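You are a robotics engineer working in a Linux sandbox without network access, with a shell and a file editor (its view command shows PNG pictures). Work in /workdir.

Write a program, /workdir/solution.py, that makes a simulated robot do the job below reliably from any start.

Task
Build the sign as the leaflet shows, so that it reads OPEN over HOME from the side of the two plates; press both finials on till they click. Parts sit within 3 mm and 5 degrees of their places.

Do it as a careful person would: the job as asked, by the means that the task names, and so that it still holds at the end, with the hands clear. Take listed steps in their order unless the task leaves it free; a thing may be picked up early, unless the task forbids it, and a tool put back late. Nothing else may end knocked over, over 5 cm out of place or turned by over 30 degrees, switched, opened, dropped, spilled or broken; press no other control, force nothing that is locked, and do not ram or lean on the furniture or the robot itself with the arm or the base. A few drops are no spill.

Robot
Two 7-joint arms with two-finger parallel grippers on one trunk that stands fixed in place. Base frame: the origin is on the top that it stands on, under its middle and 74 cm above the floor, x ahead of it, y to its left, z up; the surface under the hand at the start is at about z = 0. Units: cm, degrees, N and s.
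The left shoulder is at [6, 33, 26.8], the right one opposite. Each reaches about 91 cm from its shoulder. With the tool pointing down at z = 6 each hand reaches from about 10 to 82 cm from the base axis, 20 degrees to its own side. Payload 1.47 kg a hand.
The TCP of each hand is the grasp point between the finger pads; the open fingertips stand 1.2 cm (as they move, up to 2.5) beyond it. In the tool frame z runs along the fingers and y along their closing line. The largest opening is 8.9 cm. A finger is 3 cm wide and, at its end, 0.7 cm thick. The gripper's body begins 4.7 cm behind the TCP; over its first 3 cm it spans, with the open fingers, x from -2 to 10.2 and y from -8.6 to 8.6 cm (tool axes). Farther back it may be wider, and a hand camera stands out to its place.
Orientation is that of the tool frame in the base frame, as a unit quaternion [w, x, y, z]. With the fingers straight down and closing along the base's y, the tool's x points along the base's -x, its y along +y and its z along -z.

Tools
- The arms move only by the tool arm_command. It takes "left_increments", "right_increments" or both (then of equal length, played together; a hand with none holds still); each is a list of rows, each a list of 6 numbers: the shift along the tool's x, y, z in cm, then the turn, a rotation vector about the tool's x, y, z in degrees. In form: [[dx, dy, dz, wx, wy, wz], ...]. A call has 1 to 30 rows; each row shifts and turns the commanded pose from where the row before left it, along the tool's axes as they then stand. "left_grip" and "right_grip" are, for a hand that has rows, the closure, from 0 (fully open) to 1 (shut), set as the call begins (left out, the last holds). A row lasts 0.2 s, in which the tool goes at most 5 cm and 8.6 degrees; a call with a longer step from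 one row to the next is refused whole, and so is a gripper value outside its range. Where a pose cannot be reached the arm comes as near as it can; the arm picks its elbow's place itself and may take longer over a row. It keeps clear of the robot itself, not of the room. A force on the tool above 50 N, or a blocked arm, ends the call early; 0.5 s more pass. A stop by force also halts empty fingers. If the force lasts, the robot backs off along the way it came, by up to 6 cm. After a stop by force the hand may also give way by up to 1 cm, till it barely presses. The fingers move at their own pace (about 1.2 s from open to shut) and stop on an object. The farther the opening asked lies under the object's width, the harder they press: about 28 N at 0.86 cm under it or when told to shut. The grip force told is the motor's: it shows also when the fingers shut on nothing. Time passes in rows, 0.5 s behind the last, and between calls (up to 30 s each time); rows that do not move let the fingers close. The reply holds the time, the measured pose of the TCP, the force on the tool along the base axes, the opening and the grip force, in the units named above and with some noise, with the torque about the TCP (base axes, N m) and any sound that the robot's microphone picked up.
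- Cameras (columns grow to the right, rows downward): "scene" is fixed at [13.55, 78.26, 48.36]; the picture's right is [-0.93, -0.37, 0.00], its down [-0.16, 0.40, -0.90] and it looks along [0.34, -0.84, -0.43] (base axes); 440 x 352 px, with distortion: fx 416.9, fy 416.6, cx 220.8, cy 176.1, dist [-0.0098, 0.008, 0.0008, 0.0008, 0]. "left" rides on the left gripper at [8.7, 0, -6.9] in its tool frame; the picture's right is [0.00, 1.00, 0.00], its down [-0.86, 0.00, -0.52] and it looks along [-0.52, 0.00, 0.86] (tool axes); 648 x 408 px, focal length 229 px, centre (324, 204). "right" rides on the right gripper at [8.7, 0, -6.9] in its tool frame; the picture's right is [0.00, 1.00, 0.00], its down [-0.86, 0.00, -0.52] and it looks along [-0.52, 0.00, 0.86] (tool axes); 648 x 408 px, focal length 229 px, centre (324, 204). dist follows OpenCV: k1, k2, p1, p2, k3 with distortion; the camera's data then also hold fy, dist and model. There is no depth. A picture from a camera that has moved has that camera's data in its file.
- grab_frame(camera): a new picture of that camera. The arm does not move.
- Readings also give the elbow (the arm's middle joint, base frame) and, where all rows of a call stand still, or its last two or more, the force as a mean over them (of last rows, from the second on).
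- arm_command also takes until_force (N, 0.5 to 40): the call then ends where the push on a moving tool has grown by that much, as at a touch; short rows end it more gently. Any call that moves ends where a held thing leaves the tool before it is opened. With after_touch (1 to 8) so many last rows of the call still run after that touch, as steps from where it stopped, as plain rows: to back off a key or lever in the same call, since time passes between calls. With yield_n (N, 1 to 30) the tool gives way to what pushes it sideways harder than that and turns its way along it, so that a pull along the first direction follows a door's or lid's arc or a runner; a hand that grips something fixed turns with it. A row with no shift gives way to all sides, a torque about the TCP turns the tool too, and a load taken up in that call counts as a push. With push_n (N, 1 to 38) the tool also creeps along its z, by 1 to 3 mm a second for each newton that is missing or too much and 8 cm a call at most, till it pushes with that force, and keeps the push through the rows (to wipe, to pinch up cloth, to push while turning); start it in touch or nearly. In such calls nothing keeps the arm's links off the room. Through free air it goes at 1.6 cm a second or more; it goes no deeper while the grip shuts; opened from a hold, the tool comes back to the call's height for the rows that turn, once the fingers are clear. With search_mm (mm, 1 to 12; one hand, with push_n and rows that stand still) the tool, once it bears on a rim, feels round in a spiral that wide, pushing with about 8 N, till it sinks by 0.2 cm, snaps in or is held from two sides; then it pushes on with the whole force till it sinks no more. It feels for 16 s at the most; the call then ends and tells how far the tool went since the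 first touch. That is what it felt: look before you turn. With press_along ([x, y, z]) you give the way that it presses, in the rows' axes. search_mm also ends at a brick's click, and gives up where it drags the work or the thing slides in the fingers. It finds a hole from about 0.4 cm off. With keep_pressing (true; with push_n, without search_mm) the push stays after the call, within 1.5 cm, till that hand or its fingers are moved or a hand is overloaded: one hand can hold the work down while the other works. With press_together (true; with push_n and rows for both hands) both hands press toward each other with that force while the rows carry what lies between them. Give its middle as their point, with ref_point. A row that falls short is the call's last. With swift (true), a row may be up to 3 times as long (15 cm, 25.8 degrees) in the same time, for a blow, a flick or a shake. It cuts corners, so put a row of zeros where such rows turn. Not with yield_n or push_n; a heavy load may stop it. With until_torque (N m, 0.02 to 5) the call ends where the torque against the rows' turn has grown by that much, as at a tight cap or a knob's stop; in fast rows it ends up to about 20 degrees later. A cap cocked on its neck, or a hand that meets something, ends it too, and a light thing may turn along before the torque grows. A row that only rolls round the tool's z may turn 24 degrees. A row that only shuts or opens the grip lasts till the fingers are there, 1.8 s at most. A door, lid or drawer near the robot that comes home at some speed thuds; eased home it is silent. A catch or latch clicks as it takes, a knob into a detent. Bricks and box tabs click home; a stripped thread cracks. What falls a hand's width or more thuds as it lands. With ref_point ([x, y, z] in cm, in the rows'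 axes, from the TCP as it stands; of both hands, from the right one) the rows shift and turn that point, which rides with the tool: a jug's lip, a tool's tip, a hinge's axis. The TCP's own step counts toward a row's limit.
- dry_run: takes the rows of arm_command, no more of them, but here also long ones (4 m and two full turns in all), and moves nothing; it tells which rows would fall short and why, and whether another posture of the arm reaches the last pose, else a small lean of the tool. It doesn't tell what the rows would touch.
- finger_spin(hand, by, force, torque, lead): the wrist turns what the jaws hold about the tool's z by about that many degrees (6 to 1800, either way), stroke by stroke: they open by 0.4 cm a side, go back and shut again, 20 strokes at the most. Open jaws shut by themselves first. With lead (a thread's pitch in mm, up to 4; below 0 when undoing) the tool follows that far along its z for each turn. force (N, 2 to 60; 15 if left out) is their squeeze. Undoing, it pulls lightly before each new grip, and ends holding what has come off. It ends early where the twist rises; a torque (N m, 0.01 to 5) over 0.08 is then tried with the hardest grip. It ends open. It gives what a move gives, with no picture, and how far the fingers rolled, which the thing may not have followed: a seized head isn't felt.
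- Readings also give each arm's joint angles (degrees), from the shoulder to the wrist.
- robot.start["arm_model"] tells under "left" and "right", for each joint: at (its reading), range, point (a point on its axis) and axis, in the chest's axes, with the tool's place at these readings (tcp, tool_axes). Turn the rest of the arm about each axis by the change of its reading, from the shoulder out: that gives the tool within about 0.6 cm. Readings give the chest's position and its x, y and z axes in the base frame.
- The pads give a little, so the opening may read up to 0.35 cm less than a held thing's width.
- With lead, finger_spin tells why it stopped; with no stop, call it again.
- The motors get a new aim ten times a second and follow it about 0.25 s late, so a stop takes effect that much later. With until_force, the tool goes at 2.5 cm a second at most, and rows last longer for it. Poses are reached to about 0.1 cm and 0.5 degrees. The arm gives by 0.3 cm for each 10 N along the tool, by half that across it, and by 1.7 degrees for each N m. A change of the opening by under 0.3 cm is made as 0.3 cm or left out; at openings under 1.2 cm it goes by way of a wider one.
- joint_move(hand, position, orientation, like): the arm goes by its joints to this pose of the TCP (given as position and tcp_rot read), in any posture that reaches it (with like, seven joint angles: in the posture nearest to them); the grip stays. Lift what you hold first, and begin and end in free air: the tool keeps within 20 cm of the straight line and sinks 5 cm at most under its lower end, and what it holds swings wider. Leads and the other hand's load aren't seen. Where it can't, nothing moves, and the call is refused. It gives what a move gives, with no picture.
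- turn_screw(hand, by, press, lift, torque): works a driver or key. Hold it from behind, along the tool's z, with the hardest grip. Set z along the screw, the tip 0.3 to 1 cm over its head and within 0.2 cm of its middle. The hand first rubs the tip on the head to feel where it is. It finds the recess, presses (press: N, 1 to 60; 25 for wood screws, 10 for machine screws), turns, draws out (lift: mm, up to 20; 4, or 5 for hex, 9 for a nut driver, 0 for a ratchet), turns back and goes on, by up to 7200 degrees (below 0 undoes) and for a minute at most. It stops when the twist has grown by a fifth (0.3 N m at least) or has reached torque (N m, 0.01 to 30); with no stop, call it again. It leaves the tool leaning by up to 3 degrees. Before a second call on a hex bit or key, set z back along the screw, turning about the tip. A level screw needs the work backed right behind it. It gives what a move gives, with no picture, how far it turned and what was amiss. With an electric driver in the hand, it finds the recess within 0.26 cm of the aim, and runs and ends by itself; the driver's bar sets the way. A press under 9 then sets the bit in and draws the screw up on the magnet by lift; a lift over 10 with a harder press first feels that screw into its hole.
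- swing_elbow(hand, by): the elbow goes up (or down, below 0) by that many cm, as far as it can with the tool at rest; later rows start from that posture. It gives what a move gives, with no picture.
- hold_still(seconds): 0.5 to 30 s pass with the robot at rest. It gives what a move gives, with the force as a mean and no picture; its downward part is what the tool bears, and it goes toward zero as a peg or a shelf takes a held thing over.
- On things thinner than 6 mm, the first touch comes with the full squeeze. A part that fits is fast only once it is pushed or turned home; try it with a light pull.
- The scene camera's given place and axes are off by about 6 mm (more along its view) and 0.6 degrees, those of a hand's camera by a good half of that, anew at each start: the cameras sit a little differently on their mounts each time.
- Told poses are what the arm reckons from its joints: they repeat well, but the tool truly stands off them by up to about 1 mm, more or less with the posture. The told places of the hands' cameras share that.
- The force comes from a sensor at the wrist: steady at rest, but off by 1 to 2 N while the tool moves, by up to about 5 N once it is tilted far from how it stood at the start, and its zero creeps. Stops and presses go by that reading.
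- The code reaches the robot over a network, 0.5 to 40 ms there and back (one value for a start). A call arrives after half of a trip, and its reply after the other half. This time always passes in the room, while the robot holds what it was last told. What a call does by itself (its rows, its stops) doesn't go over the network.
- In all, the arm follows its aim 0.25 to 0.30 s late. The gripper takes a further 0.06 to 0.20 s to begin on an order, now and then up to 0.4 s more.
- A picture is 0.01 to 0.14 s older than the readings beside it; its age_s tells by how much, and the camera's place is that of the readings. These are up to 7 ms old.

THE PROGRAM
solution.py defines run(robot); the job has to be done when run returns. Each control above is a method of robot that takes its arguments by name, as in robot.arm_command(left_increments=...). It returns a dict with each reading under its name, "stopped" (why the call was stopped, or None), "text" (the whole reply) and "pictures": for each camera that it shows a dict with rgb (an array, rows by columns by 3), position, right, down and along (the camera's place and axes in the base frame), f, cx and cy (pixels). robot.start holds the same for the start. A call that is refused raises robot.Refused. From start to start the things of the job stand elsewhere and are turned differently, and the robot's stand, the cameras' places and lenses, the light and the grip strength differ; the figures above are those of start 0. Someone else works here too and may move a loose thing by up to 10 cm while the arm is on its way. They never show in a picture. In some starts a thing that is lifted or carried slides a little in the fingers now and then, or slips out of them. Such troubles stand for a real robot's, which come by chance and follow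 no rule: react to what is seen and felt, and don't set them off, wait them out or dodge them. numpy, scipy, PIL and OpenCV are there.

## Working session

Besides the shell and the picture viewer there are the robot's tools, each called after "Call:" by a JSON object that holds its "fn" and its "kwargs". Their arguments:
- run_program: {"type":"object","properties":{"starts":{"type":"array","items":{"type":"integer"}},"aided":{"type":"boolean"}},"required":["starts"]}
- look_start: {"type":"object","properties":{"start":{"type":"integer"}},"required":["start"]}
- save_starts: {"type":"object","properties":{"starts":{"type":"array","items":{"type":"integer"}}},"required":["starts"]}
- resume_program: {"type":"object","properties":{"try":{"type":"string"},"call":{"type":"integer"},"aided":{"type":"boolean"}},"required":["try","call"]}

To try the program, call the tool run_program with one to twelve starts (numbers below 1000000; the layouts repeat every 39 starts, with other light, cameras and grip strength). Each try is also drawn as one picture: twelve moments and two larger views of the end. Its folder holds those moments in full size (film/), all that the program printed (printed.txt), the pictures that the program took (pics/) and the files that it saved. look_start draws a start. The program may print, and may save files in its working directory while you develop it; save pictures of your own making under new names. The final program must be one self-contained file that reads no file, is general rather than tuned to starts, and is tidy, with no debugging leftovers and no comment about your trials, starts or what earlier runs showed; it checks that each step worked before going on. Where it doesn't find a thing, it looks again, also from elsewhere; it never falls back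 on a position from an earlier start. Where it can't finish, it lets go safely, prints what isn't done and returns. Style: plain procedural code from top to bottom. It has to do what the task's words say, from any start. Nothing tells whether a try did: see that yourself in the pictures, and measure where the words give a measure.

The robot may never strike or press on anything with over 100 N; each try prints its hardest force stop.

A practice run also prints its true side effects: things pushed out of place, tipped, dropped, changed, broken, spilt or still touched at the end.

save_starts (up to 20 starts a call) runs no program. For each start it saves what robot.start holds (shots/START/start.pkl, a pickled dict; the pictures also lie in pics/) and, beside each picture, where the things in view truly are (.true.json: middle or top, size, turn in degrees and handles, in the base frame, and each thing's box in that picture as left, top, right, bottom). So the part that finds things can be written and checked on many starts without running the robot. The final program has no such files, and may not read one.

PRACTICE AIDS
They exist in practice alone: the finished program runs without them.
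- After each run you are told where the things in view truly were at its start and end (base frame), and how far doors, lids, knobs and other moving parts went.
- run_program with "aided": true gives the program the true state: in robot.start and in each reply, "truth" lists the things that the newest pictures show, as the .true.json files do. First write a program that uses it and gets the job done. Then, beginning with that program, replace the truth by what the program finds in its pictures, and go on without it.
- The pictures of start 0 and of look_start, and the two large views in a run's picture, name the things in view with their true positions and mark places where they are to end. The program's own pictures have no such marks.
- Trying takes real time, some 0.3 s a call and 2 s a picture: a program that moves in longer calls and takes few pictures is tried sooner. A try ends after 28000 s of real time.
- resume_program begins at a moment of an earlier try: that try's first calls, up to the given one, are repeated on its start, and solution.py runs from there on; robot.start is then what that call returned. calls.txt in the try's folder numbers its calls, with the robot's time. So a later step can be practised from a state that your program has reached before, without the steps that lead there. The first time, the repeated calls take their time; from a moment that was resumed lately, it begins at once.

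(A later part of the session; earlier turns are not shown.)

```bash
cd /workdir && cat src/e_arm.py src/f_move.py
```

```text
# ---------------------------------------------------------------- arm kinematics

def other(hand):
    return HANDS[1 - HANDS.index(hand)]


def joints(hand):
    return np.array(state["reading"][hand + "_joint angles"], float)


def tool(hand):
    w, x, y, z = state["reading"][hand + "_tcp_rot"]
    T = shift(*state["reading"][hand + "_position"])
    T[:3, :3] = Rotation.from_quat([x, y, z, w]).as_matrix()
    return moved(T, state["bias"][hand])


def gap_of(hand):
    return state["reading"][hand + "_finger_gap"]


def chain(hand, q):
    """Joint points, joint axes and tool poses for rows of joint angles."""
    model = state["arm_model"][hand]
    angles = np.radians(np.atleast_2d(q) - model["at"])
    R, t = np.tile(np.eye(3), (len(angles), 1, 1)), np.tile(state["chest"], (len(angles), 1))
    points, axes = [], []
    for angle, axis, point in zip(angles.T, unit(np.array(model["axis"])), np.array(model["point"])):
        points.append(R @ point + t)
        axes.append(R @ axis)
        K = np.cross(np.eye(3), axis)
        R = R @ (np.eye(3) + np.sin(angle)[:, None, None] * K + (1 - np.cos(angle))[:, None, None] * (K @ K))
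        t = points[-1] - R @ point
    T = np.tile(np.eye(4), (len(angles), 1, 1))
    T[:, :3, :3], T[:, :3, 3] = R @ np.array(model["tool_axes"]).T, R @ model["tcp"] + t
    return np.stack(points, 1), np.stack(axes, 1), T


def converge(hand, goals, q, free=(1, 1, 1, 1, 1, 1, 1), rounds=14):
    """Damped least squares from q to the goal poses; gives the angles and which arrived."""
    q = np.array(np.atleast_2d(q), float)
    for _ in range(rounds):
        points, axes, T = chain(hand, q)
        miss = goals[..., :3, :3] @ T[:, :3, :3].transpose(0, 2, 1)
        spin = np.stack([miss[:, 2, 1] - miss[:, 1, 2], miss[:, 0, 2] - miss[:, 2, 0],
                         miss[:, 1, 0] - miss[:, 0, 1]], 1) / 2
        angle = np.arctan2(length(spin), (np.trace(miss, axis1=1, axis2=2) - 1) / 2)
        error = np.c_[(goals[..., :3, 3] - T[:, :3, 3]) / 30, unit(spin) * angle[:, None]]
        J = np.concatenate([np.cross(axes, T[:, None, :3, 3] - points) / 30, axes], 2) * np.array(free)[:, None]
        step = (J @ np.linalg.solve(J.transpose(0, 2, 1) @ J + 2e-3 * np.eye(6), error[..., None]))[..., 0]
        q += np.degrees(step * np.minimum(1, 0.5 / (abs(step).max(1, keepdims=True) + 1e-9)))
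    return q, length(error) < 2e-3


def awkwardness(hand, q):
    """A cost of postures: low with the elbow up and the joints far from their ends."""
    low, high = np.array(state["arm_model"][hand]["range"]).T
    room = np.minimum(q - low, high - q)
    cost = (abs(q[:, 2]) / 60 + abs(q[:, 4]) / 200 + np.clip(1 - room / 22, 0, 1).sum(1) * 2
            + np.clip(1 - q[:, 5] / 20, 0, 1.5) + np.clip(-q[:, 1] - 60, 0, 99) / 15)
    return np.where((room > (8, 8, 8, 5, 8, 8, 9)).all(1), cost, np.inf)


def postures(hand, goals):
    """For each goal pose, several postures that reach it and their costs (inf where none does)."""
    offset = goals[:, :3, 3] - state["chest"] - state["arm_model"][hand]["point"][0]
    base = heading(offset.T) * state["arm_model"][hand]["axis"][0][2]
    seeds = np.array([(-swivel, -10, swivel, 125, wrist, 60, 0) for swivel in (0, -30, 30)
                      for wrist in (0, -75, 75)], float)
    q = np.tile(seeds, (len(goals), 1))
    q[:, 0] += np.repeat(base, len(seeds))
    goals = np.repeat(goals, len(seeds), 0)
    q, arrived = converge(hand, goals, q, (1, 1, 0, 1, 1, 1, 1), 26)
    q[:, 6] = (q[:, 6] + 180) % 360 - 180
    cost = np.where(arrived, awkwardness(hand, q), np.inf)
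    return q.reshape(-1, len(seeds), 7), cost.reshape(-1, len(seeds))


# ---------------------------------------------------------------- clearance
# An obstacle is a box with rounded edges: (pose of its middle, half sizes, radius).

def block(frame, xs, ys, zs, radius=0.0):
    low, high = np.array([xs, ys, zs], float).T
    return frame @ shift(*(low + high) / 2), (high - low) / 2, radius


TABLE = block(np.eye(4), (-100, 200), (-200, 200), (-50, 0))


def distances(points, obstacles):
    """From each point to the nearest obstacle."""
    nearest = np.full(points.shape[:-1], 30.0)
    flat = points.reshape(-1, 3)
    low, high = flat.min(0), flat.max(0)
    for pose, half, radius in obstacles:
        centre, extent = pose[:3, 3], abs(pose[:3, :3]) @ half + radius + 12
        if (centre + extent > low).all() and (centre - extent < high).all():
            d = abs((flat - centre) @ pose[:3, :3]) - half
            beyond = np.maximum(d, 0)
            d = np.sqrt(np.einsum("ij,ij->i", beyond, beyond)) + np.minimum(np.maximum(np.maximum(
                d[:, 0], d[:, 1]), d[:, 2]), 0)
            nearest = np.minimum(nearest, d.reshape(nearest.shape) - radius)
    return nearest


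def fill(hulls, spacing):
    """Points that span convex pieces."""
    points = list(hulls)
    for hull in hulls:
        a, b = (hull[i] for i in np.triu_indices(len(hull), 1))
        steps = np.linspace(0, 1, int(length(a - b).max() / spacing) + 2)[:, None, None]
        points.append((a + steps * (b - a)).reshape(-1, 3))
    points = np.concatenate(points)
    return points[np.unique(np.round(points / spacing * 1.2), axis=0, return_index=True)[1]]


@lru_cache(None)
def hand_points(gap):
    """Points of the whole hand in tool axes, and the room that each should keep."""
    body, *fingers = gripper_hulls(gap)
    near = np.r_[np.concatenate(fingers), fill(fingers, 0.9)]
    far = [body, np.r_[corners((-3, 3), (-5, 5), (-9,)), corners((-3.5, 3.5), (-4, 4), (-15,))],
           corners((-5.6, -3), (-1.8, 1.8), (-8.1, -11.9)), corners((7.3, 10.4), (-1.4, 1.4), (-6.5, -9.7)),
           np.array([(3.5, 0, -12.5), (8, 0, -9.5)])]
    far = np.r_[np.concatenate(far), fill(far, 1.8)]
    points = np.r_[near, far]
    return points, np.interp(-points[:, 2], (2, 5, 7), (0.0, 0.1, 0.5))


def arm_balls(hand, q):
    """Middles and radii of balls that cover the arm from the shoulder to the flange."""
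    points, axes, T = chain(hand, q)
    shoulder, upper, elbow, wrist, flange = (points[:, j] for j in (0, 2, 3, 4, 6))
    side, back = axes[:, 1], -T[:, :3, 2]
    balls = [(shoulder, 5.5), (shoulder + 6.5 * side, 5.5), (0.7 * shoulder + 0.3 * upper + 6 * side, 5.5),
             (0.5 * shoulder + 0.5 * upper + 2 * side, 5.5), (0.25 * shoulder + 0.75 * upper, 5.5), (elbow, 9)]
    balls += [(elbow + k * (wrist - elbow), radius) for k, radius in ((0.3, 7.5), (0.55, 6), (0.8, 6), (1, 6))]
    balls += [(flange + k * back, 4.3) for k in (10, 6, 2)]
    return np.stack([middle for middle, _ in balls], 1), np.array([radius for _, radius in balls])


def robot_obstacles():
    """The camera mast between the arms, and the arms' columns."""
    origin = np.eye(4)
    found = [block(origin, (-1.5, 1.5), (-1.5, 1.5), (0, 5.5), 3), block(origin, (-11, 8.5), (-2.8, 2.8), (8, 12)),
             block(shift(z=10) @ turn(y=-12), (-2, 2), (-1.8, 1.8), (0, 70))]
    for hand in HANDS:
        foot = shift(*state["arm_model"][hand]["point"][0][:2])
        found += [block(foot, (0, 0), (0, 0), (0, 24), 4.7), block(foot, (-4.6, 4.6), (-4.6, 4.6), (0, 0), 1.2),
                  block(foot, (-8.5, -4), (-2.5, 2.5), (2, 6))]
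    return found


def idle_obstacles(hand, q):
    middles, radii = arm_balls(hand, q)
    T = chain(hand, q)[2][0]
    return ([(shift(*middle), np.zeros(3), radius) for middle, radius in zip(middles[0], radii)]
            + [block(T, (-5.6, 10.4), (-8.6, 8.6), (-15, 2.5))])


def reserved_for(hand, alone=False):
    """The wide berth that the robot gives to the hand's own column and to the other arm."""
    column = block(shift(*state["arm_model"][hand]["point"][0][:2]), (0, 0), (0, 0), (12, 24), 9.0)
    idle = idle_obstacles(other(hand), PARK if alone else joints(other(hand)))
    return [column] + [(pose, half, radius + (9 if i < 2 else 4)) for i, (pose, half, radius) in enumerate(idle)]


def room_obstacles():
    """The leaflet, the wall behind it, and the space left to other people's things on both sides."""
    leaflet, (right, left) = state["leaflet"], state["sides"]
    if leaflet is None:
        return [block(np.eye(4), (20, 150), (-150, 150), (0, 26))]
    square = shift(*leaflet[:2, 3])
    return [block(leaflet @ turn(x=-LEAFLET_LEAN), (-21.3, 21.3), (-0.3, 12), (-8, LEAFLET_FACE)),
            block(square, (21, 60), (-150, 150), (0, 150)),
            block(square, (-40, 21), (-150, right), (0, 17)), block(square, (-12, 21), (-150, -64), (0, 36)),
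            block(square, (-29, 21), (left, 150), (0, 7.5)), block(square, (-32, 21), (70, 150), (0, 30)),
            block(square, (0, 21), (51, 150), (0, 38))]


def part_obstacles(kind, pose):
    width, depth, height = SIZE[kind]
    if kind == "finial":
        return [block(pose, (0, 0), (0, 0), (1.0, BALL[2]), BALL_RADIUS + 0.1)]
    if kind in GLYPHS:
        return [block(pose, (-2.2, 2.2), (-0.9, 0.9), (0, FOOT)), block(pose, (-2.1, 2.1), (-0.7, 0.7), (0, height))]
    return [block(pose, (-width / 2, width / 2), (-depth / 2, depth / 2), (0, height))]


def obstacles_for(hand, but=None, alone=False):
    """All that this hand has to keep clear of, save the table and the part but."""
    found = room_obstacles() + robot_obstacles()
    found += idle_obstacles(other(hand), PARK if alone else joints(other(hand)))
    for part in state["parts"]:
        if part is not but and part["pose"] is not None:
            found += part_obstacles(part["kind"], part["pose"])
    return found


@lru_cache(None)
def part_points(kind):
    width, depth, height = SIZE[kind]
    return fill([corners((-width / 2, width / 2), (-depth / 2, depth / 2), (0, height))], 1.2)


def placed(poses, points):
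    return points @ poses[:, :3, :3].transpose(0, 2, 1) + poses[:, None, :3, 3]


def hand_room(poses, gap, obstacles):
    points, margins = hand_points(round(gap, 1))
    return (distances(placed(poses, points), obstacles) - margins).min(1)


def arm_room(hand, q, gap, obstacles):
    """The least room of the arm's links to the obstacles, and of the hand to its own upper arm."""
    middles, radii = arm_balls(hand, q)
    room = (distances(middles[:, 4:], obstacles) - radii[4:]).min(1)
    points = placed(chain(hand, q)[2], hand_points(round(gap, 1))[0][::5])
    points = np.concatenate([points, middles[:, 9:]], 1)
    own = length(points[:, :, None] - middles[:, None, :4]) - radii[:4]
    own[:, -4:] -= radii[9:, None]
    return np.minimum(room, own.min((1, 2)))


def berth(hand, q, gap, reserved):
    """How far postures keep out of the reserved space."""
    middles, radii = arm_balls(hand, q)
    return np.minimum(hand_room(chain(hand, q)[2], gap, reserved),
                      (distances(middles[:, 6:], reserved[1:]) - radii[6:]).min(1))


def doubt(hand, q, gap):
    """A cost of postures that the robot may refuse, or with the wrist where it didn't get to."""
    cost = 2 * np.clip(1 - berth(hand, q, gap, reserved_for(hand, alone=True)), 0, None)
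    for which, posture in state["missed"]:
        cost += 20 * (which == hand) * (length(chain(hand, q)[0][:, 4] - chain(hand, posture)[0][0, 4]) < 4.5)
    return cost

# ---------------------------------------------------------------- moving

PARK = np.array([-50.0, -35, 0, 120, 0, 95, -40])
FULL_GAP = 8.88


def call(control, **arguments):
    state["reading"] = getattr(state["robot"], control)(**arguments)
    state["clicks"] += any(sound in str(state["reading"].get("heard")) for sound in ("snap", "click"))
    return state["reading"]


def closure(gap):
    return float(np.interp(gap, (0, 1.81, 3.59, 5.27, FULL_GAP), (1, 0.8, 0.6, 0.4, 0)))


def rows_between(start, end, step, swing=8.0):
    """Rows that lead the tool along the straight line from one pose to another."""
    way, spin = end[:3, 3] - start[:3, 3], rotvec(inv(start) @ end)
    n = max(1, int(np.ceil(max(length(way) / step, length(spin) / swing))))
    return [[*map(float, (start @ turn(*spin * i / n))[:3, :3].T @ way / n), *map(float, spin / n)]
            for i in range(n)]


def play(hand, rows, gap=None, **options):
    """Plays rows; tells whether they all ran."""
    if gap is not None:
        options[hand + "_grip"] = closure(gap)
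    for i in range(0, len(rows), 30):
        if call("arm_command", **{hand + "_increments": rows[i:i + 30]}, **options)["stopped"]:
            return False
    return True


def near(a, b, distance, angle):
    return length(a[:3, 3] - b[:3, 3]) < distance and length(rotvec(inv(a) @ b)) < angle


def glide(hand, goal, step=3.0, gap=None, **options):
    """Moves the tool straight to a pose; tells whether it got there. Rows count from the pose
    that was last commanded, where that is known."""
    aimed = moved(state["aimed"][hand], state["bias"][hand])
    ran = play(hand, rows_between(aimed if near(aimed, tool(hand), 0.15, 0.7) else tool(hand), goal, step), gap, **options)
    state["aimed"][hand] = moved(goal if ran else tool(hand), -state["bias"][hand])
    return ran and near(tool(hand), goal, 0.5, 2.5)


def set_gap(hand, gap):
    if abs(gap_of(hand) - gap) > 0.2:
        play(hand, [[0.0] * 6], gap)


def room_at(hand, q, obstacles):
    """The room, up to 3 cm, that the arm and its load have in these postures."""
    poses, gap, load = chain(hand, q)[2], gap_of(hand), state["load"]
    room = np.minimum(arm_room(hand, q, gap, obstacles), 3.0)
    close = distances(placed(poses, hand_points(round(gap, 1))[0][::12]), obstacles).min(1) < 7
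    if close.any():
        room[close] = np.minimum(room[close], hand_room(poses[close], gap, obstacles))
    if load and load["hand"] == hand:
        room = np.minimum(room, distances(placed(poses @ load["pose"], part_points(load["kind"])), obstacles).min(1))
    return room


def risk(hand, a, b, obstacles):
    """A cost of the straight line in joint space between two postures: inf where something is in the way."""
    count = int(abs(b - a)[:6].max() / 1.8 + abs(b - a)[6] / 8) + 4
    shares = np.sin(np.linspace(0, np.pi / 2, count)) ** 2
    q, gone = a + np.outer(shares, b - a), shares * abs(b - a)[:6].max()
    room = room_at(hand, q, obstacles)
    if room.min() < min(0.3, room[0] - 0.05, room[-1] - 0.05):
        return np.inf
    spare = berth(hand, q[np.r_[0:count:3, -1]], gap_of(hand), reserved_for(hand))
    wanted = np.minimum(np.minimum(room[0] + gone / 10, room[-1] + (gone[-1] - gone) / 10), 2.8)
    return 8 * max(0, (wanted - room).max() - 0.3) + 3 * max(0, min(0, spare[0], spare[-1]) - spare.min() - 0.5)


def stepping_stones(hand, ends, obstacles):
    """Free postures above and on the robot's side of two others, and some high up between them."""
    stones = []
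    for q, pose in zip(ends, chain(hand, ends)[2]):
        inward = unit((state["arm_model"][hand]["point"][0] - pose[:3, 3]) * (1, 1, 0))
        shifts = [max(height - pose[2, 3], 5) * UP + way * inward for height in (22, 29, 37) for way in (0, 10, 20)]
        shifts += [3 * UP, 6 * UP, 10 * UP, 3 * UP + 10 * inward, 3 * UP - 7 * pose[:3, 2]]
        found, arrived = converge(hand, np.array([moved(pose, by) for by in shifts]), np.tile(q, (len(shifts), 1)))
        stones += [*found[arrived], np.r_[q[0], PARK[1:6], q[6]], np.r_[q[0], -10, 0, 115, 0, 75, q[6]]]
    pairs = np.array(stones)[state["dice"].integers(len(stones), size=(2, 16))]
    stones = np.r_[stones, pairs.mean(0) + state["dice"].normal(size=(16, 7)) * (15, 15, 10, 20, 20, 25, 40)]
    stones = stones[~np.tril(abs(stones[:, None] - stones).max(2) < 5, -1).any(1)]
    return stones[np.isfinite(awkwardness(hand, stones)) & (room_at(hand, stones, obstacles) > 2)
                  & (berth(hand, stones, gap_of(hand), reserved_for(hand)) > -1)]


def route(hand, end, refused):
    """The best postures by which to go to another, or None: high up with an empty hand, low with a
    load. Ways are checked as they are needed."""
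    obstacles, ends = obstacles_for(hand) + [TABLE], np.array([joints(hand), end])
    stones = np.r_[ends, stepping_stones(hand, ends, obstacles)]
    costs = (abs(stones[:, None] - stones) / (45, 45, 45, 45, 60, 60, 90)).max(2) + 0.3
    heights = chain(hand, stones)[2][:, 2, 3]
    dislike = np.maximum(heights - 14, 0) / 6 if state["load"] else np.maximum(30 - heights, 0) / 15
    costs *= 1 + np.maximum(dislike[:, None], dislike)
    checked = np.zeros(costs.shape, bool)
    for posture in refused:
        costs[0, abs(stones - posture).max(1) < 12] = np.inf
    while True:
        total, before = shortest_path(np.where(checked | (checked.sum() < 400), costs, np.inf), indices=0,
                                      return_predecessors=True)
        if not np.isfinite(total[1]):
            return None
        path = [1]
        while path[0]:
            path.insert(0, before[path[0]])
        unchecked = [(a, b) for a, b in zip(path, path[1:]) if not checked[a, b]]
        if not unchecked:
            return stones[path[1:]]
        for a, b in unchecked:
            extra = risk(hand, stones[a], stones[b], obstacles)
            costs[a, b], checked[a, b] = costs[a, b] + extra, True
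            if extra > 1:
                break


def straight(hand, a, b):
    """Whether the tool goes fairly straight along a line in joint space."""
    path = chain(hand, np.linspace(a, b, 11))[2][:, :3, 3]
    chord = np.linspace(path[0], path[-1], 11)
    return length(path - chord).max() < 14 and path[:, 2].min() > min(path[0, 2], path[-1, 2]) - 3.5


def joint_move(hand, q):
    """Asks for a move to a posture; tells whether the robot took it on."""
    pose = chain(hand, q)[2][0]
    x, y, z, w = Rotation.from_matrix(pose[:3, :3]).as_quat().tolist()
    try:
        call("joint_move", hand=hand, position=pose[:3, 3].tolist(), orientation=[w, x, y, z], like=q.tolist())
    except state["robot"].Refused:
        return False
    state["aimed"][hand] = pose
    return True


def trace(hand, q):
    """Leads the tool by rows along the path that a line in joint space gives it."""
    poses = chain(hand, np.linspace(joints(hand), q, int(abs(q - joints(hand)).max() / 6) + 2))[2]
    play(hand, [row for a, b in zip(poses, poses[1:]) for row in rows_between(a, b, 4.0)])
    state["aimed"][hand] = poses[-1]


def follow(hand, q):
    """Goes to a posture along the straight line in joint space, in legs as long as the robot takes.
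    Tells whether it arrived, or gives None if a move was stopped."""
    for _ in range(7):
        start = joints(hand)
        legs = [start + share * (q - start) for share in (1, 0.6, 0.35, 0.2, 0.1, 0.05)]
        legs = [leg for leg in legs if straight(hand, start, leg)]
        leg = next((leg for leg in legs[:3] if joint_move(hand, leg)), None)
        if leg is None:
            trace(hand, leg := legs[0])
        if state["reading"]["stopped"]:
            return None
        points, _, poses = chain(hand, [q, leg, joints(hand)])
        if length(points[1] - points[2]).max() > 9 or not near(poses[1], poses[2], 2, 6):
            return False
        if near(poses[0], poses[1], 0.01, 0.1):
            return True
    return False


def travel(hand, q):
    """Takes the arm to a posture through free air; tells whether it arrived."""
    if not state["load"] and room_at(hand, joints(hand)[None], obstacles_for(hand) + [TABLE])[0] < 0.5:
        withdraw(hand)
    refused = []
    while len(refused) < 3 and (stones := route(hand, q, refused)) is not None:
        for stone in stones:
            arrived = abs(stone - joints(hand)).max() < 0.5 or follow(hand, stone)
            if not arrived:
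                break
        if arrived is not False:
            return bool(arrived)
        refused.append(stone)
    state["missed"].append((hand, q))
    return False


def parked(hand):
    return abs(joints(hand) - PARK)[:6].max() < 10


def park(hand):
    return parked(hand) or travel(hand, np.r_[PARK[:6], joints(hand)[6]])


def go_to(hand, q, gap):
    """Parks the other arm and takes this one to a posture, with its fingers at this opening."""
    if not park(other(hand)):
        return False
    set_gap(hand, gap)
    return travel(hand, q)


def withdraw(hand, distance=7.0):
    """Draws the hand out from among the parts by the freest straight way."""
    start, obstacles, choices = tool(hand), obstacles_for(hand) + [TABLE], []
    for share in np.linspace(0, 1, 5):
        out = unit(share * UP - (1 - share) * start[:3, 2]) * distance
        poses = np.array([moved(start, k * out) for k in (0.1, 0.2, 0.35, 0.5, 0.75, 1)])
        q, arrived = converge(hand, poses, np.tile(joints(hand), (len(poses), 1)))
        room = np.minimum(hand_room(poses, gap_of(hand), obstacles), arm_room(hand, q, gap_of(hand), obstacles))
        choices.append((min(room.min(), 0.3) * 10 + room[-1] - 5 * (~arrived).sum(), poses[-1]))
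    return glide(hand, max(choices, key=lambda choice: choice[0])[1], 1.5)


def look(hand):
    view = make_view(hand, state["robot"].grab_frame(camera=hand)["pictures"][hand], gap_of(hand))
    state["bias"][hand] = state["bias"][hand] + view["tool"][:3, 3] - tool(hand)[:3, 3]
    return view


def viewpoint(point, azimuth, height, lean, turns):
    """The hand and posture from which a camera best sees a point from about this side."""
    options = np.array([(a, b, c) for a in turns for b in (0, 15, 30) for c in (0, 7, 14)], float)
    goals = np.array([shift(*point) @ turn(z=azimuth + a) @ turn(y=-lean - b) @ shift(z=height + c) @ DOWN
                      for a, b, c in options])
    penalties = np.c_[abs((options[:, 0] + 90) % 180 - 90), options[:, 1:]] @ (1 / 40, 1 / 20, 1 / 7)
    best = None, None, np.inf
    for hand in HANDS:
        obstacles = obstacles_for(hand, alone=True)
        blocking = [box for box in obstacles if distances(point[None], [box])[0] > 0.2]
        blocked = hidden((goals @ MOUNT)[:, :3, 3], point, blocking)
        room = np.where(hand_room(goals, FULL_GAP, obstacles + [TABLE]) > 2, 0, np.inf)
        q, cost = postures(hand, goals)
        q, cost = q.reshape(-1, 7), (cost + (penalties + 3 * blocked + room)[:, None]).ravel()
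        q, cost = q[np.argsort(cost)[:60]], np.sort(cost)[:60]
        cost += np.where(arm_room(hand, q, FULL_GAP, obstacles + [TABLE]) > 2, 0, np.inf)
        cost += doubt(hand, q, FULL_GAP) + 0.5 * ((hand == "left") != (point[1] > 0))
        if cost.min() < best[2]:
            best = hand, q[cost.argmin()], cost.min()
    return best[:2]


def visit(viewpoints):
    """Takes a picture from each of the viewpoints that can be reached."""
    views = []
    for hand in sorted(HANDS, key=parked):
        stops = [q for which, q in viewpoints if which == hand]
        while stops:
            if go_to(hand, stops.pop(np.argmin([abs(q - joints(hand)).max() for q in stops])), FULL_GAP):
                views.append(look(hand))
    return views
```

```bash
cd /workdir && cat src/g_plan.py src/h_look.py
```

```text
# ---------------------------------------------------------------- planning

SLOT_DEPTH = 1.6
JAW_PLAY, RELEASE_PLAY = 1.4, 0.6
HARD_GRIP, HARD_CARRY = 8, 11


def holds(kind):
    """Ways to hold a part: closing axis, spot, width, how far the fingertips pass the spot, cost."""
    if kind in GLYPHS:
        return [(1, (0, 0, 5), GLYPH_THICKNESS, 1.3, 0), (0, (0, 0, 5), 4.1, 1.7, 4), (0, (0, 0, 2.6), 4.3, 1, 5)]
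    if kind == "post":
        return [(axis, (0, 0, z), 1.8, 1.3, abs(z - 6) / 5) for z in (4.5, 6, 7.8) for axis in (0, 1)]
    if kind == "finial":
        return [(1, BALL, 2 * BALL_RADIUS, 1.3, 0), (2, (0, 0, 1.7), 3.4, 1.3, 3)]
    if kind == "rail":
        return [(1, (x, 0, 1.1), 3.4, 0.7, abs(x) / 4) for x in (0, -6.2, 6.2)]
    span = SIZE[kind][0]
    return ([(1, (x, 0, 2), 1.6, -0.5, abs(x) / 3) for x in (0, 2 - span / 2, span / 2 - 2)]
            + [(2, (x, 0, 1.8), 3.6, 1, 1) for x in (0, 3 - span / 2, span / 2 - 3)]
            + [(0, (0, 0, 1.8), span, 1, 4)] * (span + JAW_PLAY < FULL_GAP))


def grips_for(kind, pose):
    """Tool poses that grip a part where it rests, with their widths and costs."""
    found, floor = [], max(0, apply(pose, part_points(kind))[:, 2].min()) + 0.25
    for axis, spot, width, past, cost in holds(kind):
        slope = np.arcsin(np.clip(pose[2, axis], -1, 1))
        frame = shift(*apply(pose, spot)) @ turn(z=heading(pose[:3, axis]) - 90) @ turn(x=np.degrees(slope))
        reach = min(past, (frame[2, 3] - floor - (width / 2 + 1.4) * abs(np.sin(slope))) / np.cos(slope))
        if abs(slope) > 0.85 or reach < min(past, -0.45):
            continue
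        for lean in (0, 15, -15, 30, -30, 45, -45, 60, -60):
            side = np.sign(lean or 1) * 1.55
            corner = (frame @ shift(side * (1 - abs(lean) / 45), 0, -reach) @ turn(y=lean)
                      @ shift(x=-side, z=fingertip(width)))
            found += [(corner @ DOWN @ turn(z=flip), width, cost + (lean / 35) ** 2 + 3 * abs(slope)) for flip in (0, 180)]
    if not found:
        return np.zeros((0, 4, 4)), np.zeros(0), np.zeros(0)
    poses, widths, costs = map(np.array, zip(*found))
    body = hand_points(FULL_GAP)[0]
    clear = [distances(apply(each, body[body[:, 2] < -4.6]), part_obstacles(kind, pose)).min() > 0.2 for each in poses]
    costs += 0.5 * np.maximum(7 - distances((poses @ MOUNT)[:, :3, 3], part_obstacles(kind, pose)), 0)
    return poses[clear], widths[clear], costs[clear]


def approaches(hand, poses, outs, gaps, obstacles, loads=None):
    """For tool poses and the shifts that lead away from them: the postures at the outer ends
    and their costs. loads holds the points of what is carried along the way."""
    shifts = np.tile(np.eye(4), (len(poses), 1, 1))
    room = np.full(len(poses), 30.0)
    for share in (0, 0.1, 0.3, 0.6, 1):
        shifts[:, :3, 3] = share * outs
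        for gap in np.unique(gaps):
            chosen = (gaps == gap) & (room > 0.1)
            if chosen.any():
                room[chosen] = np.minimum(room[chosen], hand_room((shifts @ poses)[chosen], gap, obstacles))
        if loads is not None:
            room = np.minimum(room, distances(loads + share * outs[:, None], obstacles).min(1) + 0.3)
    points, margins = hand_points(2.0)
    heights = placed(poses, points)[..., 2]
    room = np.where(heights.min(1) > -0.1, np.minimum(room, heights[:, margins > 0.4].min(1) - 1), 0)
    best, costs, clear = np.zeros((len(poses), 7)), np.full(len(poses), np.inf), np.flatnonzero(room > 0.1)
    if len(clear):
        q, cost = postures(hand, poses[clear])
        index, seed = np.nonzero(np.isfinite(cost))
        if len(index):
            q, cost, index = q[index, seed], cost[index, seed], clear[index]
            outer, arrived = converge(hand, (shifts @ poses)[index], q)
            arm = np.minimum(*(arm_room(hand, each, 3.0, obstacles + [TABLE]) for each in (q, outer)))
            cost = np.maximum(cost, awkwardness(hand, outer)) + np.where(arrived & (arm > 1), 0, np.inf)
            cost += np.clip(1 - arm / 4, 0, 1) * 2 + np.clip(1 - room[index], 0, 1) * 4
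            cost += np.maximum(doubt(hand, q, 3.0), doubt(hand, outer, 3.0))
            for i in np.argsort(-cost):
                best[index[i]], costs[index[i]] = outer[i], cost[i]
    return best, costs


def pick_options(hand, part):
    """All grips of a part that this hand can take."""
    kind, pose = part["kind"], part["pose"]
    poses, widths, costs = (np.concatenate([column] * 2) for column in grips_for(kind, pose))
    if not len(poses):
        return []
    outs = np.tile(UP * 8, (len(poses), 1))
    outs[len(poses) // 2:] = -poses[len(poses) // 2:, :3, 2] * 8 + UP
    costs[len(poses) // 2:] += 0.3
    load = np.tile(apply(pose, part_points(kind)), (len(poses), 1, 1))
    q, cost = approaches(hand, poses, outs, widths + JAW_PLAY, obstacles_for(hand, part, alone=True), load)
    options = [{"hand": hand, "grip": inv(pose) @ poses[i], "width": widths[i], "out": outs[i], "posture": q[i],
                "cost": costs[i] + cost[i]} for i in np.flatnonzero(np.isfinite(cost))]
    return sorted(options, key=lambda option: option["cost"])


def put_options(hand, part, grips, widths, goals, rise):
    """For each grip the best of the goal poses: its index, the posture above it and a cost."""
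    poses = (goals[None] @ grips[:, None]).reshape(-1, 4, 4)
    q, cost = approaches(hand, poses, np.tile(UP * rise, (len(poses), 1)),
                         np.repeat(widths, len(goals)) + RELEASE_PLAY, obstacles_for(hand, part, alone=True))
    cost = cost.reshape(len(grips), -1)
    best = np.arange(len(grips)), cost.argmin(1)
    return best[1], q.reshape(len(grips), -1, 7)[best], cost[best]


def turned_alike(kind, pose):
    count = SYMMETRY.get(kind, 1)
    return np.array([pose @ turn(z=360 * i / count) for i in range(count)])


def lean_cost(poses):
    return (np.degrees(np.arccos(np.clip(-poses[..., 2, 2], -1, 1))) / 40) ** 2


def plan_carry(part, goals, rise):
    """The best hand and grip to take a part to one of the goal poses, or None."""
    best = None
    for hand in HANDS if len(goals) else ():
        options = pick_options(hand, part)
        for option in options:
            option["cost"] += lean_cost(goals[0] @ option["grip"]) + 0.4 * parked(hand)
        options.sort(key=lambda option: option["cost"])
        for i in range(0, len(options), 8):
            batch = options[i:i + 8]
            if best and batch[0]["cost"] + 0.5 > best["cost"]:
                break
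            _, _, costs = put_options(hand, part, np.array([option["grip"] for option in batch]),
                                      np.array([option["width"] for option in batch]), goals, rise)
            for option, cost in zip(batch, costs):
                option["cost"] += cost
                if np.isfinite(cost) and (best is None or option["cost"] < best["cost"]):
                    best = option
    return best


def open_places(part):
    """Poses in which a part can be put down in the open, away from the sign."""
    plinth = state["parts"][0]["pose"]
    cells = np.dstack([GROUND, np.full(GROUND.shape[:2], 1.5)])[::4, ::4].reshape(-1, 3)
    offsets = cells - state["leaflet"][:3, 3]
    cells = cells[(cells[:, 0] > 14) & (offsets[:, 0] < -4) & (offsets[:, 1] > -28) & (offsets[:, 1] < 40)]
    room = distances(cells, obstacles_for("left", part, alone=True)) - max(SIZE[part["kind"]]) / 2
    room = np.minimum(room, distances(cells, [block(plinth, (-17.5, 17.5), (-5.6, 40), (0, 3))]) - 4)
    worth, places = np.minimum(room, 6) - length(cells - plinth[:3, 3]) / 30, []
    while len(places) < 8 * 12 and room[worth.argmax()] > 0.5 and np.isfinite(worth.max()):
        cell = cells[worth.argmax()]
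        places += [shift(*cell[:2]) @ turn(z=yaw) @ usual_rest(part["kind"]) for yaw in range(0, 360, 30)]
        worth[length(cells - cell) < 9] = -np.inf
    return np.array(places).reshape(-1, 4, 4)


def stopovers(part, goals, rise):
    """The places on the table from which a part is best carried on to one of the goal poses."""
    places, rest = open_places(part), usual_rest(part["kind"])
    grips, widths, costs = grips_for(part["kind"], rest)
    grips, onward = inv(rest) @ grips, np.full(len(places), np.inf)
    costs = costs + lean_cost(goals[0] @ grips)
    likely = np.argsort(costs)[:14]
    for hand in HANDS if len(places) else ():
        totals = costs[likely] + put_options(hand, part, grips[likely], widths[likely], goals, rise)[2]
        for total, i in sorted(zip(totals, likely))[:2]:
            if np.isfinite(total):
                _, picks = approaches(hand, places @ grips[i], np.tile(UP * 8, (len(places), 1)),
                                      np.full(len(places), widths[i] + JAW_PLAY), obstacles_for(hand, part, alone=True))
                onward = np.minimum(onward, total + picks)
    best = np.argsort(onward)[:24]
    return places[best[onward[best] < onward.min(initial=99) + 3]]


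def pick_cost(part, among):
    """The cost of the best grip of a part, if only these other parts were there."""
    parts, state["parts"] = state["parts"], among
    cost = min([option["cost"] for hand in HANDS for option in pick_options(hand, part)], default=np.inf)
    state["parts"] = parts
    return cost


def shut_in_by(kind, pose):
    """The loose parts that would be hard to take once a part of this kind stands at this pose."""
    sign = state["parts"][:1] + state["seated"]
    return [part for part in loose() if distances(part["pose"][:3, 3], part_obstacles(kind, pose)) < 20
            and pick_cost(part, sign + [{"kind": kind, "pose": pose}]) > max(HARD_GRIP, pick_cost(part, sign) + 1)]


def loose():
    return [part for part in state["parts"][1:] if part["pose"] is not None and "seat" not in part]


# ---------------------------------------------------------------- looking round

# Places over the table, from the plinth, and the ways in which the camera faces there.
STATIONS = ((12, 32, 180), (12, 26, 60), (-2, 40, 110), (-16, 32, 160), (-14, 16, -110), (8, 8, 130),
            (-18, -4, 180), (10, -4, -60), (12, -26, -130), (-2, -30, -70), (-16, -24, -160), (-16, -8, -70))
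GROUPS = (["rail"], ["day"], ["time"], ["post"], ["finial"], list(GLYPHS))


def best_plinth(views):
    finds = [find for spot in likely_spots(votes(views, "wood", 3.0), "plinth", np.eye(4), 3)
             for find in search("plinth", spot, np.eye(4), views, 2.0, 0.4) if find["match"][1] > 0.45]
    return max(finds, key=lambda find: find["match"][0])["pose"] if finds else None


def find_plinth(views):
    """Finds the plinth and the leaflet behind it, in these views or else in more from high above."""
    for y in (0, -35, 30, None):
        pose = best_plinth(views)
        if pose is not None:
            leaflet, share = find_leaflet(views, pose)
            if share > LEAST_MATCH["white"]:
                state["parts"][0]["pose"], state["leaflet"] = pose, leaflet
                return True
        if y is not None:
            views += visit([viewpoint(np.array([32.0, y, 0]), 0, 32, 0, (0, -30, 30))])
    return False


def tour(stations, middle, height):
    return visit([viewpoint(middle * (1, 1, 0) + (x, y, 0), azimuth, height, 0, (0, -30, 30))
                  for x, y, azimuth in stations])


def close_up(part):
    """A viewpoint that shows a part well: an upright letter's face, or anything else from above."""
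    kind, pose = part["kind"], part["pose"]
    lean = 15 if kind in GLYPHS else 0
    return viewpoint(middle_of(kind, pose)[:3, 3], heading(pose[:3, 1]), 13, lean, (0, -25, 25, 180, 155, 205))


def lost():
    return [part for part in state["parts"] if part["pose"] is None]


def identify(views, manner):
    """Finds the lost parts in these views; those that are in doubt get a closer look."""
    for kinds in GROUPS:
        for closely in (False, True):
            parts = [part for part in lost() if part["kind"] in kinds]
            if parts:
                locate(parts, views, manner)
            doubtful = [part for part in parts if part["pose"] is not None and (
                part["excess"] < (0.04, 0.12, 0.1)[manner] if closely else part["excess"] < 0.11 or part["lead"] < 60 or manner)]
            if not closely:
                views += visit([close_up(part) for part in doubtful])
            for part in doubtful:
                part["pose"] = None
            if not doubtful:
                break
    for part in loose():
        y = middle_of(part["kind"], part["pose"])[1, 3] - state["leaflet"][1, 3]
        state["sides"] = min(state["sides"][0], y - 7), max(state["sides"][1], y + 5)
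        if manner != AS_LAID and part["kind"] in PLATE_X and print_side(part, views) < -0.04:
            part["pose"] = part["pose"] @ shift(z=SIZE[part["kind"]][2]) @ turn(x=180)
    return not lost()


def print_side(plate, views):
    """How much lighter a plate's faces are near its top edge, where its words are, than near the other."""
    (width, depth, height), pose = SIZE[plate["kind"]], plate["pose"]
    total, weights = 0.0, 0.2 / 30 ** 2
    for view in nearest_views(views, middle_of(plate["kind"], pose)[:3, 3], 6):
        eye = apply(inv(pose), camera_of(view)[:3, 3])
        points = apply(pose, corners(np.linspace(-0.3, 0.3, 30) * width, (np.sign(eye[1]) * depth / 2,), np.linspace(0.4, height - 0.4, 10)))
        pixels, distance = project(view, points)
        if (in_sight(view, pixels, distance) & ~hidden(points, camera_of(view)[:3, 3], cover_for(plate) + [TABLE])).all():
            lower, upper = sample(view["smooth"], pixels).min(1).reshape(30, 2, 5).mean((0, 2)) + 10
            weight = max(abs(unit(eye)[1]) - 0.3, 0) / length(eye) ** 2
            total, weights = total + weight * np.log(upper / lower), weights + weight
    return total / weights


def look_all_over(views, manner):
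    """Tours the table, from other sides each time, till all parts are found."""
    for turn_by, nearer in ((100, 8), (-100, 3)):
        stations = [(x - nearer, y, azimuth + turn_by) for x, y, azimuth in STATIONS]
        views += tour(stations, state["parts"][0]["pose"][:3, 3], 26)
        if identify(views, manner) or manner == FALLEN and identify(views, PROPPED):
            return True
    return False


def survey():
    """Finds all that belongs to the job; tells whether at least the plinth shows."""
    views = [make_view(hand, state["reading"]["pictures"][hand], gap_of(hand)) for hand in HANDS]
    if not find_plinth(views):
        return False
    views += tour(STATIONS, state["parts"][0]["pose"][:3, 3], 26)
    calibrate(views)
    if not identify(views, AS_LAID):
        look_all_over(views, AS_LAID)
    return True


def find_again(parts, spot, manner):
    """Looks for parts that aren't where they were, and for any that went with them: first round
    that spot, then all over."""
    for part in parts:
        part["pose"] = None
    views = tour([(0, 0, azimuth) for azimuth in (0, 90, 180, 270)], spot, 22)
    for part in loose():
        shares = [refit(part, view)[1] for view in views if shows_well(view, part, 42)]
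        if shares and np.mean(shares) < 1:
            part["pose"] = None
    return any(identify(views, each) for each in range(manner, PROPPED + 1)) or look_all_over(views, FALLEN)


# ---------------------------------------------------------------- watching parts

IN_HAND = np.array([0.15, 0.03, 0.1, 0.3, 0.7, 0.3])
SLID = np.array([0.4, 0.03, 0.4, 0.3, 1.0, 0.3])
SIGN_PLAY = np.array([0.3, 0.3, 0.15, 0.15, 0.15, 0.6])
SEAT_PLAY = np.array([0.08, 0.08, 0.3, 2.0, 2.0, 1.0])


def cover_for(part):
    """What may hide a part's edges."""
    return [box for each in known() if each is not part for box in part_obstacles(each["kind"], each["pose"])]


def best_slide(models, view, axes, span):
    """The shift along two axes that best lays models (kind, pose, cover) on a view's edges."""
    slides = np.mgrid[-10:11, -10:11].reshape(2, -1).T / 10
    found = sum(agreement(view, kind, pose, "coarse", slides * span, cover, axes)[0] for kind, pose, cover in models)
    return shift(*slides[np.argmax(found * (1 - 0.15 * length(slides)))] * span @ axes)


def refit(part, view):
    """The best pose of a loose part near its known one, and how well the view bears it out."""
    kind, cover = part["kind"], cover_for(part)
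    pose = best_slide([(kind, part["pose"], cover)], view, np.eye(3)[:2], 1.0) @ part["pose"]
    pose = refine(kind, pose, [view], ON_TABLE / (3, 3, 1, 1, 1, 2), middle_of(kind, pose), cover=cover)
    return pose, match(kind, pose, [view], cover)[1] / LEAST_MATCH[COLOUR[kind]]


def still_there(part, view):
    """Refines a loose part's pose in a close view; tells whether it shows there."""
    pose, borne_out = refit(part, view)
    there = borne_out > 1.3 or borne_out > 1 and tint(part["kind"], pose, [view]) > 0.4
    if there:
        part["pose"] = pose
    return there


def shows_well(view, part, distance):
    """Whether most of a part's place is in a view, within this distance."""
    kind, pose, eye = part["kind"], part["pose"], camera_of(view)[:3, 3]
    points = seen_outline(view, kind, pose, cover_for(part) + robot_obstacles())[0]
    return (length(pose[:3, 3] - eye) < distance
            and in_sight(view, *project(view, points)).sum() > 0.7 * len(outline(kind, apply(inv(pose), eye))[0]))


def vanished(part, view):
    return shows_well(view, part, 28) and refit(part, view)[1] < 0.6


def crosswise_share(view, kind, pose):
    """How well a view bears out those edges of a held part that show a slide between the pads."""
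    found, sought = agreement(view, kind, pose, "fine", crosswise=True)
    return found[0] / (sought + 5)


def see_held(view, closely=True):
    """Notes where the held part is in the hand. It may have slid or swung between the pads."""
    load = state["load"]
    kind, expected, pads = load["kind"], view["tool"] @ load["pose"], view["tool"] @ shift(z=1.5)
    pose = refine(kind, expected, [view], IN_HAND, pads, (3, 2, 2, 1.5)) if closely else expected
    share = crosswise_share(view, kind, pose)
    if share < (0.5 if closely else 0.25):
        slides, rivals = np.mgrid[-1.5:1.51:0.15, -1.5:1.51:0.15].reshape(2, -1).T, [(share + 0.15, pose)]
        for notch in (0, -1, 1, -2, 2, -4, 4, -6, 6):
            swung = pads @ turn(y=notch * 26 / max(SIZE[kind])) @ inv(pads) @ expected
            found, _ = agreement(view, kind, swung, "coarse", slides, axes=pads[:3, [0, 2]].T, crosswise=True)
            slide = slides[np.argmax(found * (1 - 0.2 * length(slides)))]
            rival = refine(kind, moved(swung, pads[:3, [0, 2]] @ slide), [view], SLID, pads, (5, 4, 3, 2, 2, 1.5))
            rivals.append((crosswise_share(view, kind, rival) - 0.1 * abs(notch) ** 0.7 - 0.1 * length(slide), rival))
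        pose = max(rivals, key=lambda rival: rival[0])[1]
    load["pose"] = inv(view["tool"]) @ pose


def moved_models(models, motion):
    return [(kind, motion @ pose, [(motion @ middle, half, radius) for middle, half, radius in cover])
            for kind, pose, cover in models]


def see_sign(view, cover):
    """How the plinth and all that sits on it stand off their known places in this view, or None."""
    plinth = state["parts"][0]
    models = [(part["kind"], part["pose"], cover + cover_for(part)) for part in [plinth] + state["seated"]]
    slid = best_slide(models, view, view["told"][:3, :2].T, 0.6)
    motion = fit_together(moved_models(models, slid), [view], SIGN_PLAY, slid @ plinth["pose"], (4, 3, 2, 2, 1.5)) @ slid
    found, sought = np.sum([np.hstack(agreement(view, kind, pose, "fine", cover=boxes))
                            for kind, pose, boxes in moved_models(models, motion)], 0)
    state["dbg"] = found, sought
    return motion if found > 0.35 * sought else None


def see_base(base, view, cover):
    """The pose of the plinth or the rail as this view shows it, or None. Their places are noted."""
    motion = see_sign(view, cover)
    if motion is None:
        return None
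    plinth = state["parts"][0]
    shown, pose = motion @ plinth["pose"], motion @ base["pose"]
    if base is not plinth:
        pose = refine(base["kind"], pose, [view], np.array([0.1, 0.1, 0.03, 0.1, 0.1, 0.3]), reaches=(3, 2, 1.5),
                      cover=cover + cover_for(base))
        base["seat"] = levelled(inv(shown) @ pose, base["seat"][2, 3])
    move_sign(levelled(shown, 0))
    return pose


def levelled(pose, height):
    return shift(*pose[:2, 3], height) @ turn(z=heading(pose[:3, 0]))


def move_sign(pose):
    state["parts"][0]["pose"] = pose
    for part in state["seated"]:
        part["pose"] = part["base"]["pose"] @ part["seat"]


def find_sign(views):
    """Finds the plinth anew; tells whether it shows."""
    pose = best_plinth(views) if views else None
    if pose is not None:
        move_sign(pose)
    return pose is not None


def sits(part, base, seat, view):
    """Whether a view shows a part in its seat."""
    kind, cover = part["kind"], cover_for(part)
    shown = see_base(base, view, [])
    if shown is None:
        return False
    pose = refine(kind, shown @ seat, [view], SEAT_PLAY, cover=cover)
    share = match(kind, pose, [view], cover)[1]
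    state["dbg"] = share, inv(shown @ seat) @ pose
    return share > LEAST_MATCH[COLOUR[kind]] and near(pose, shown @ seat, 0.28, 4.5)
```

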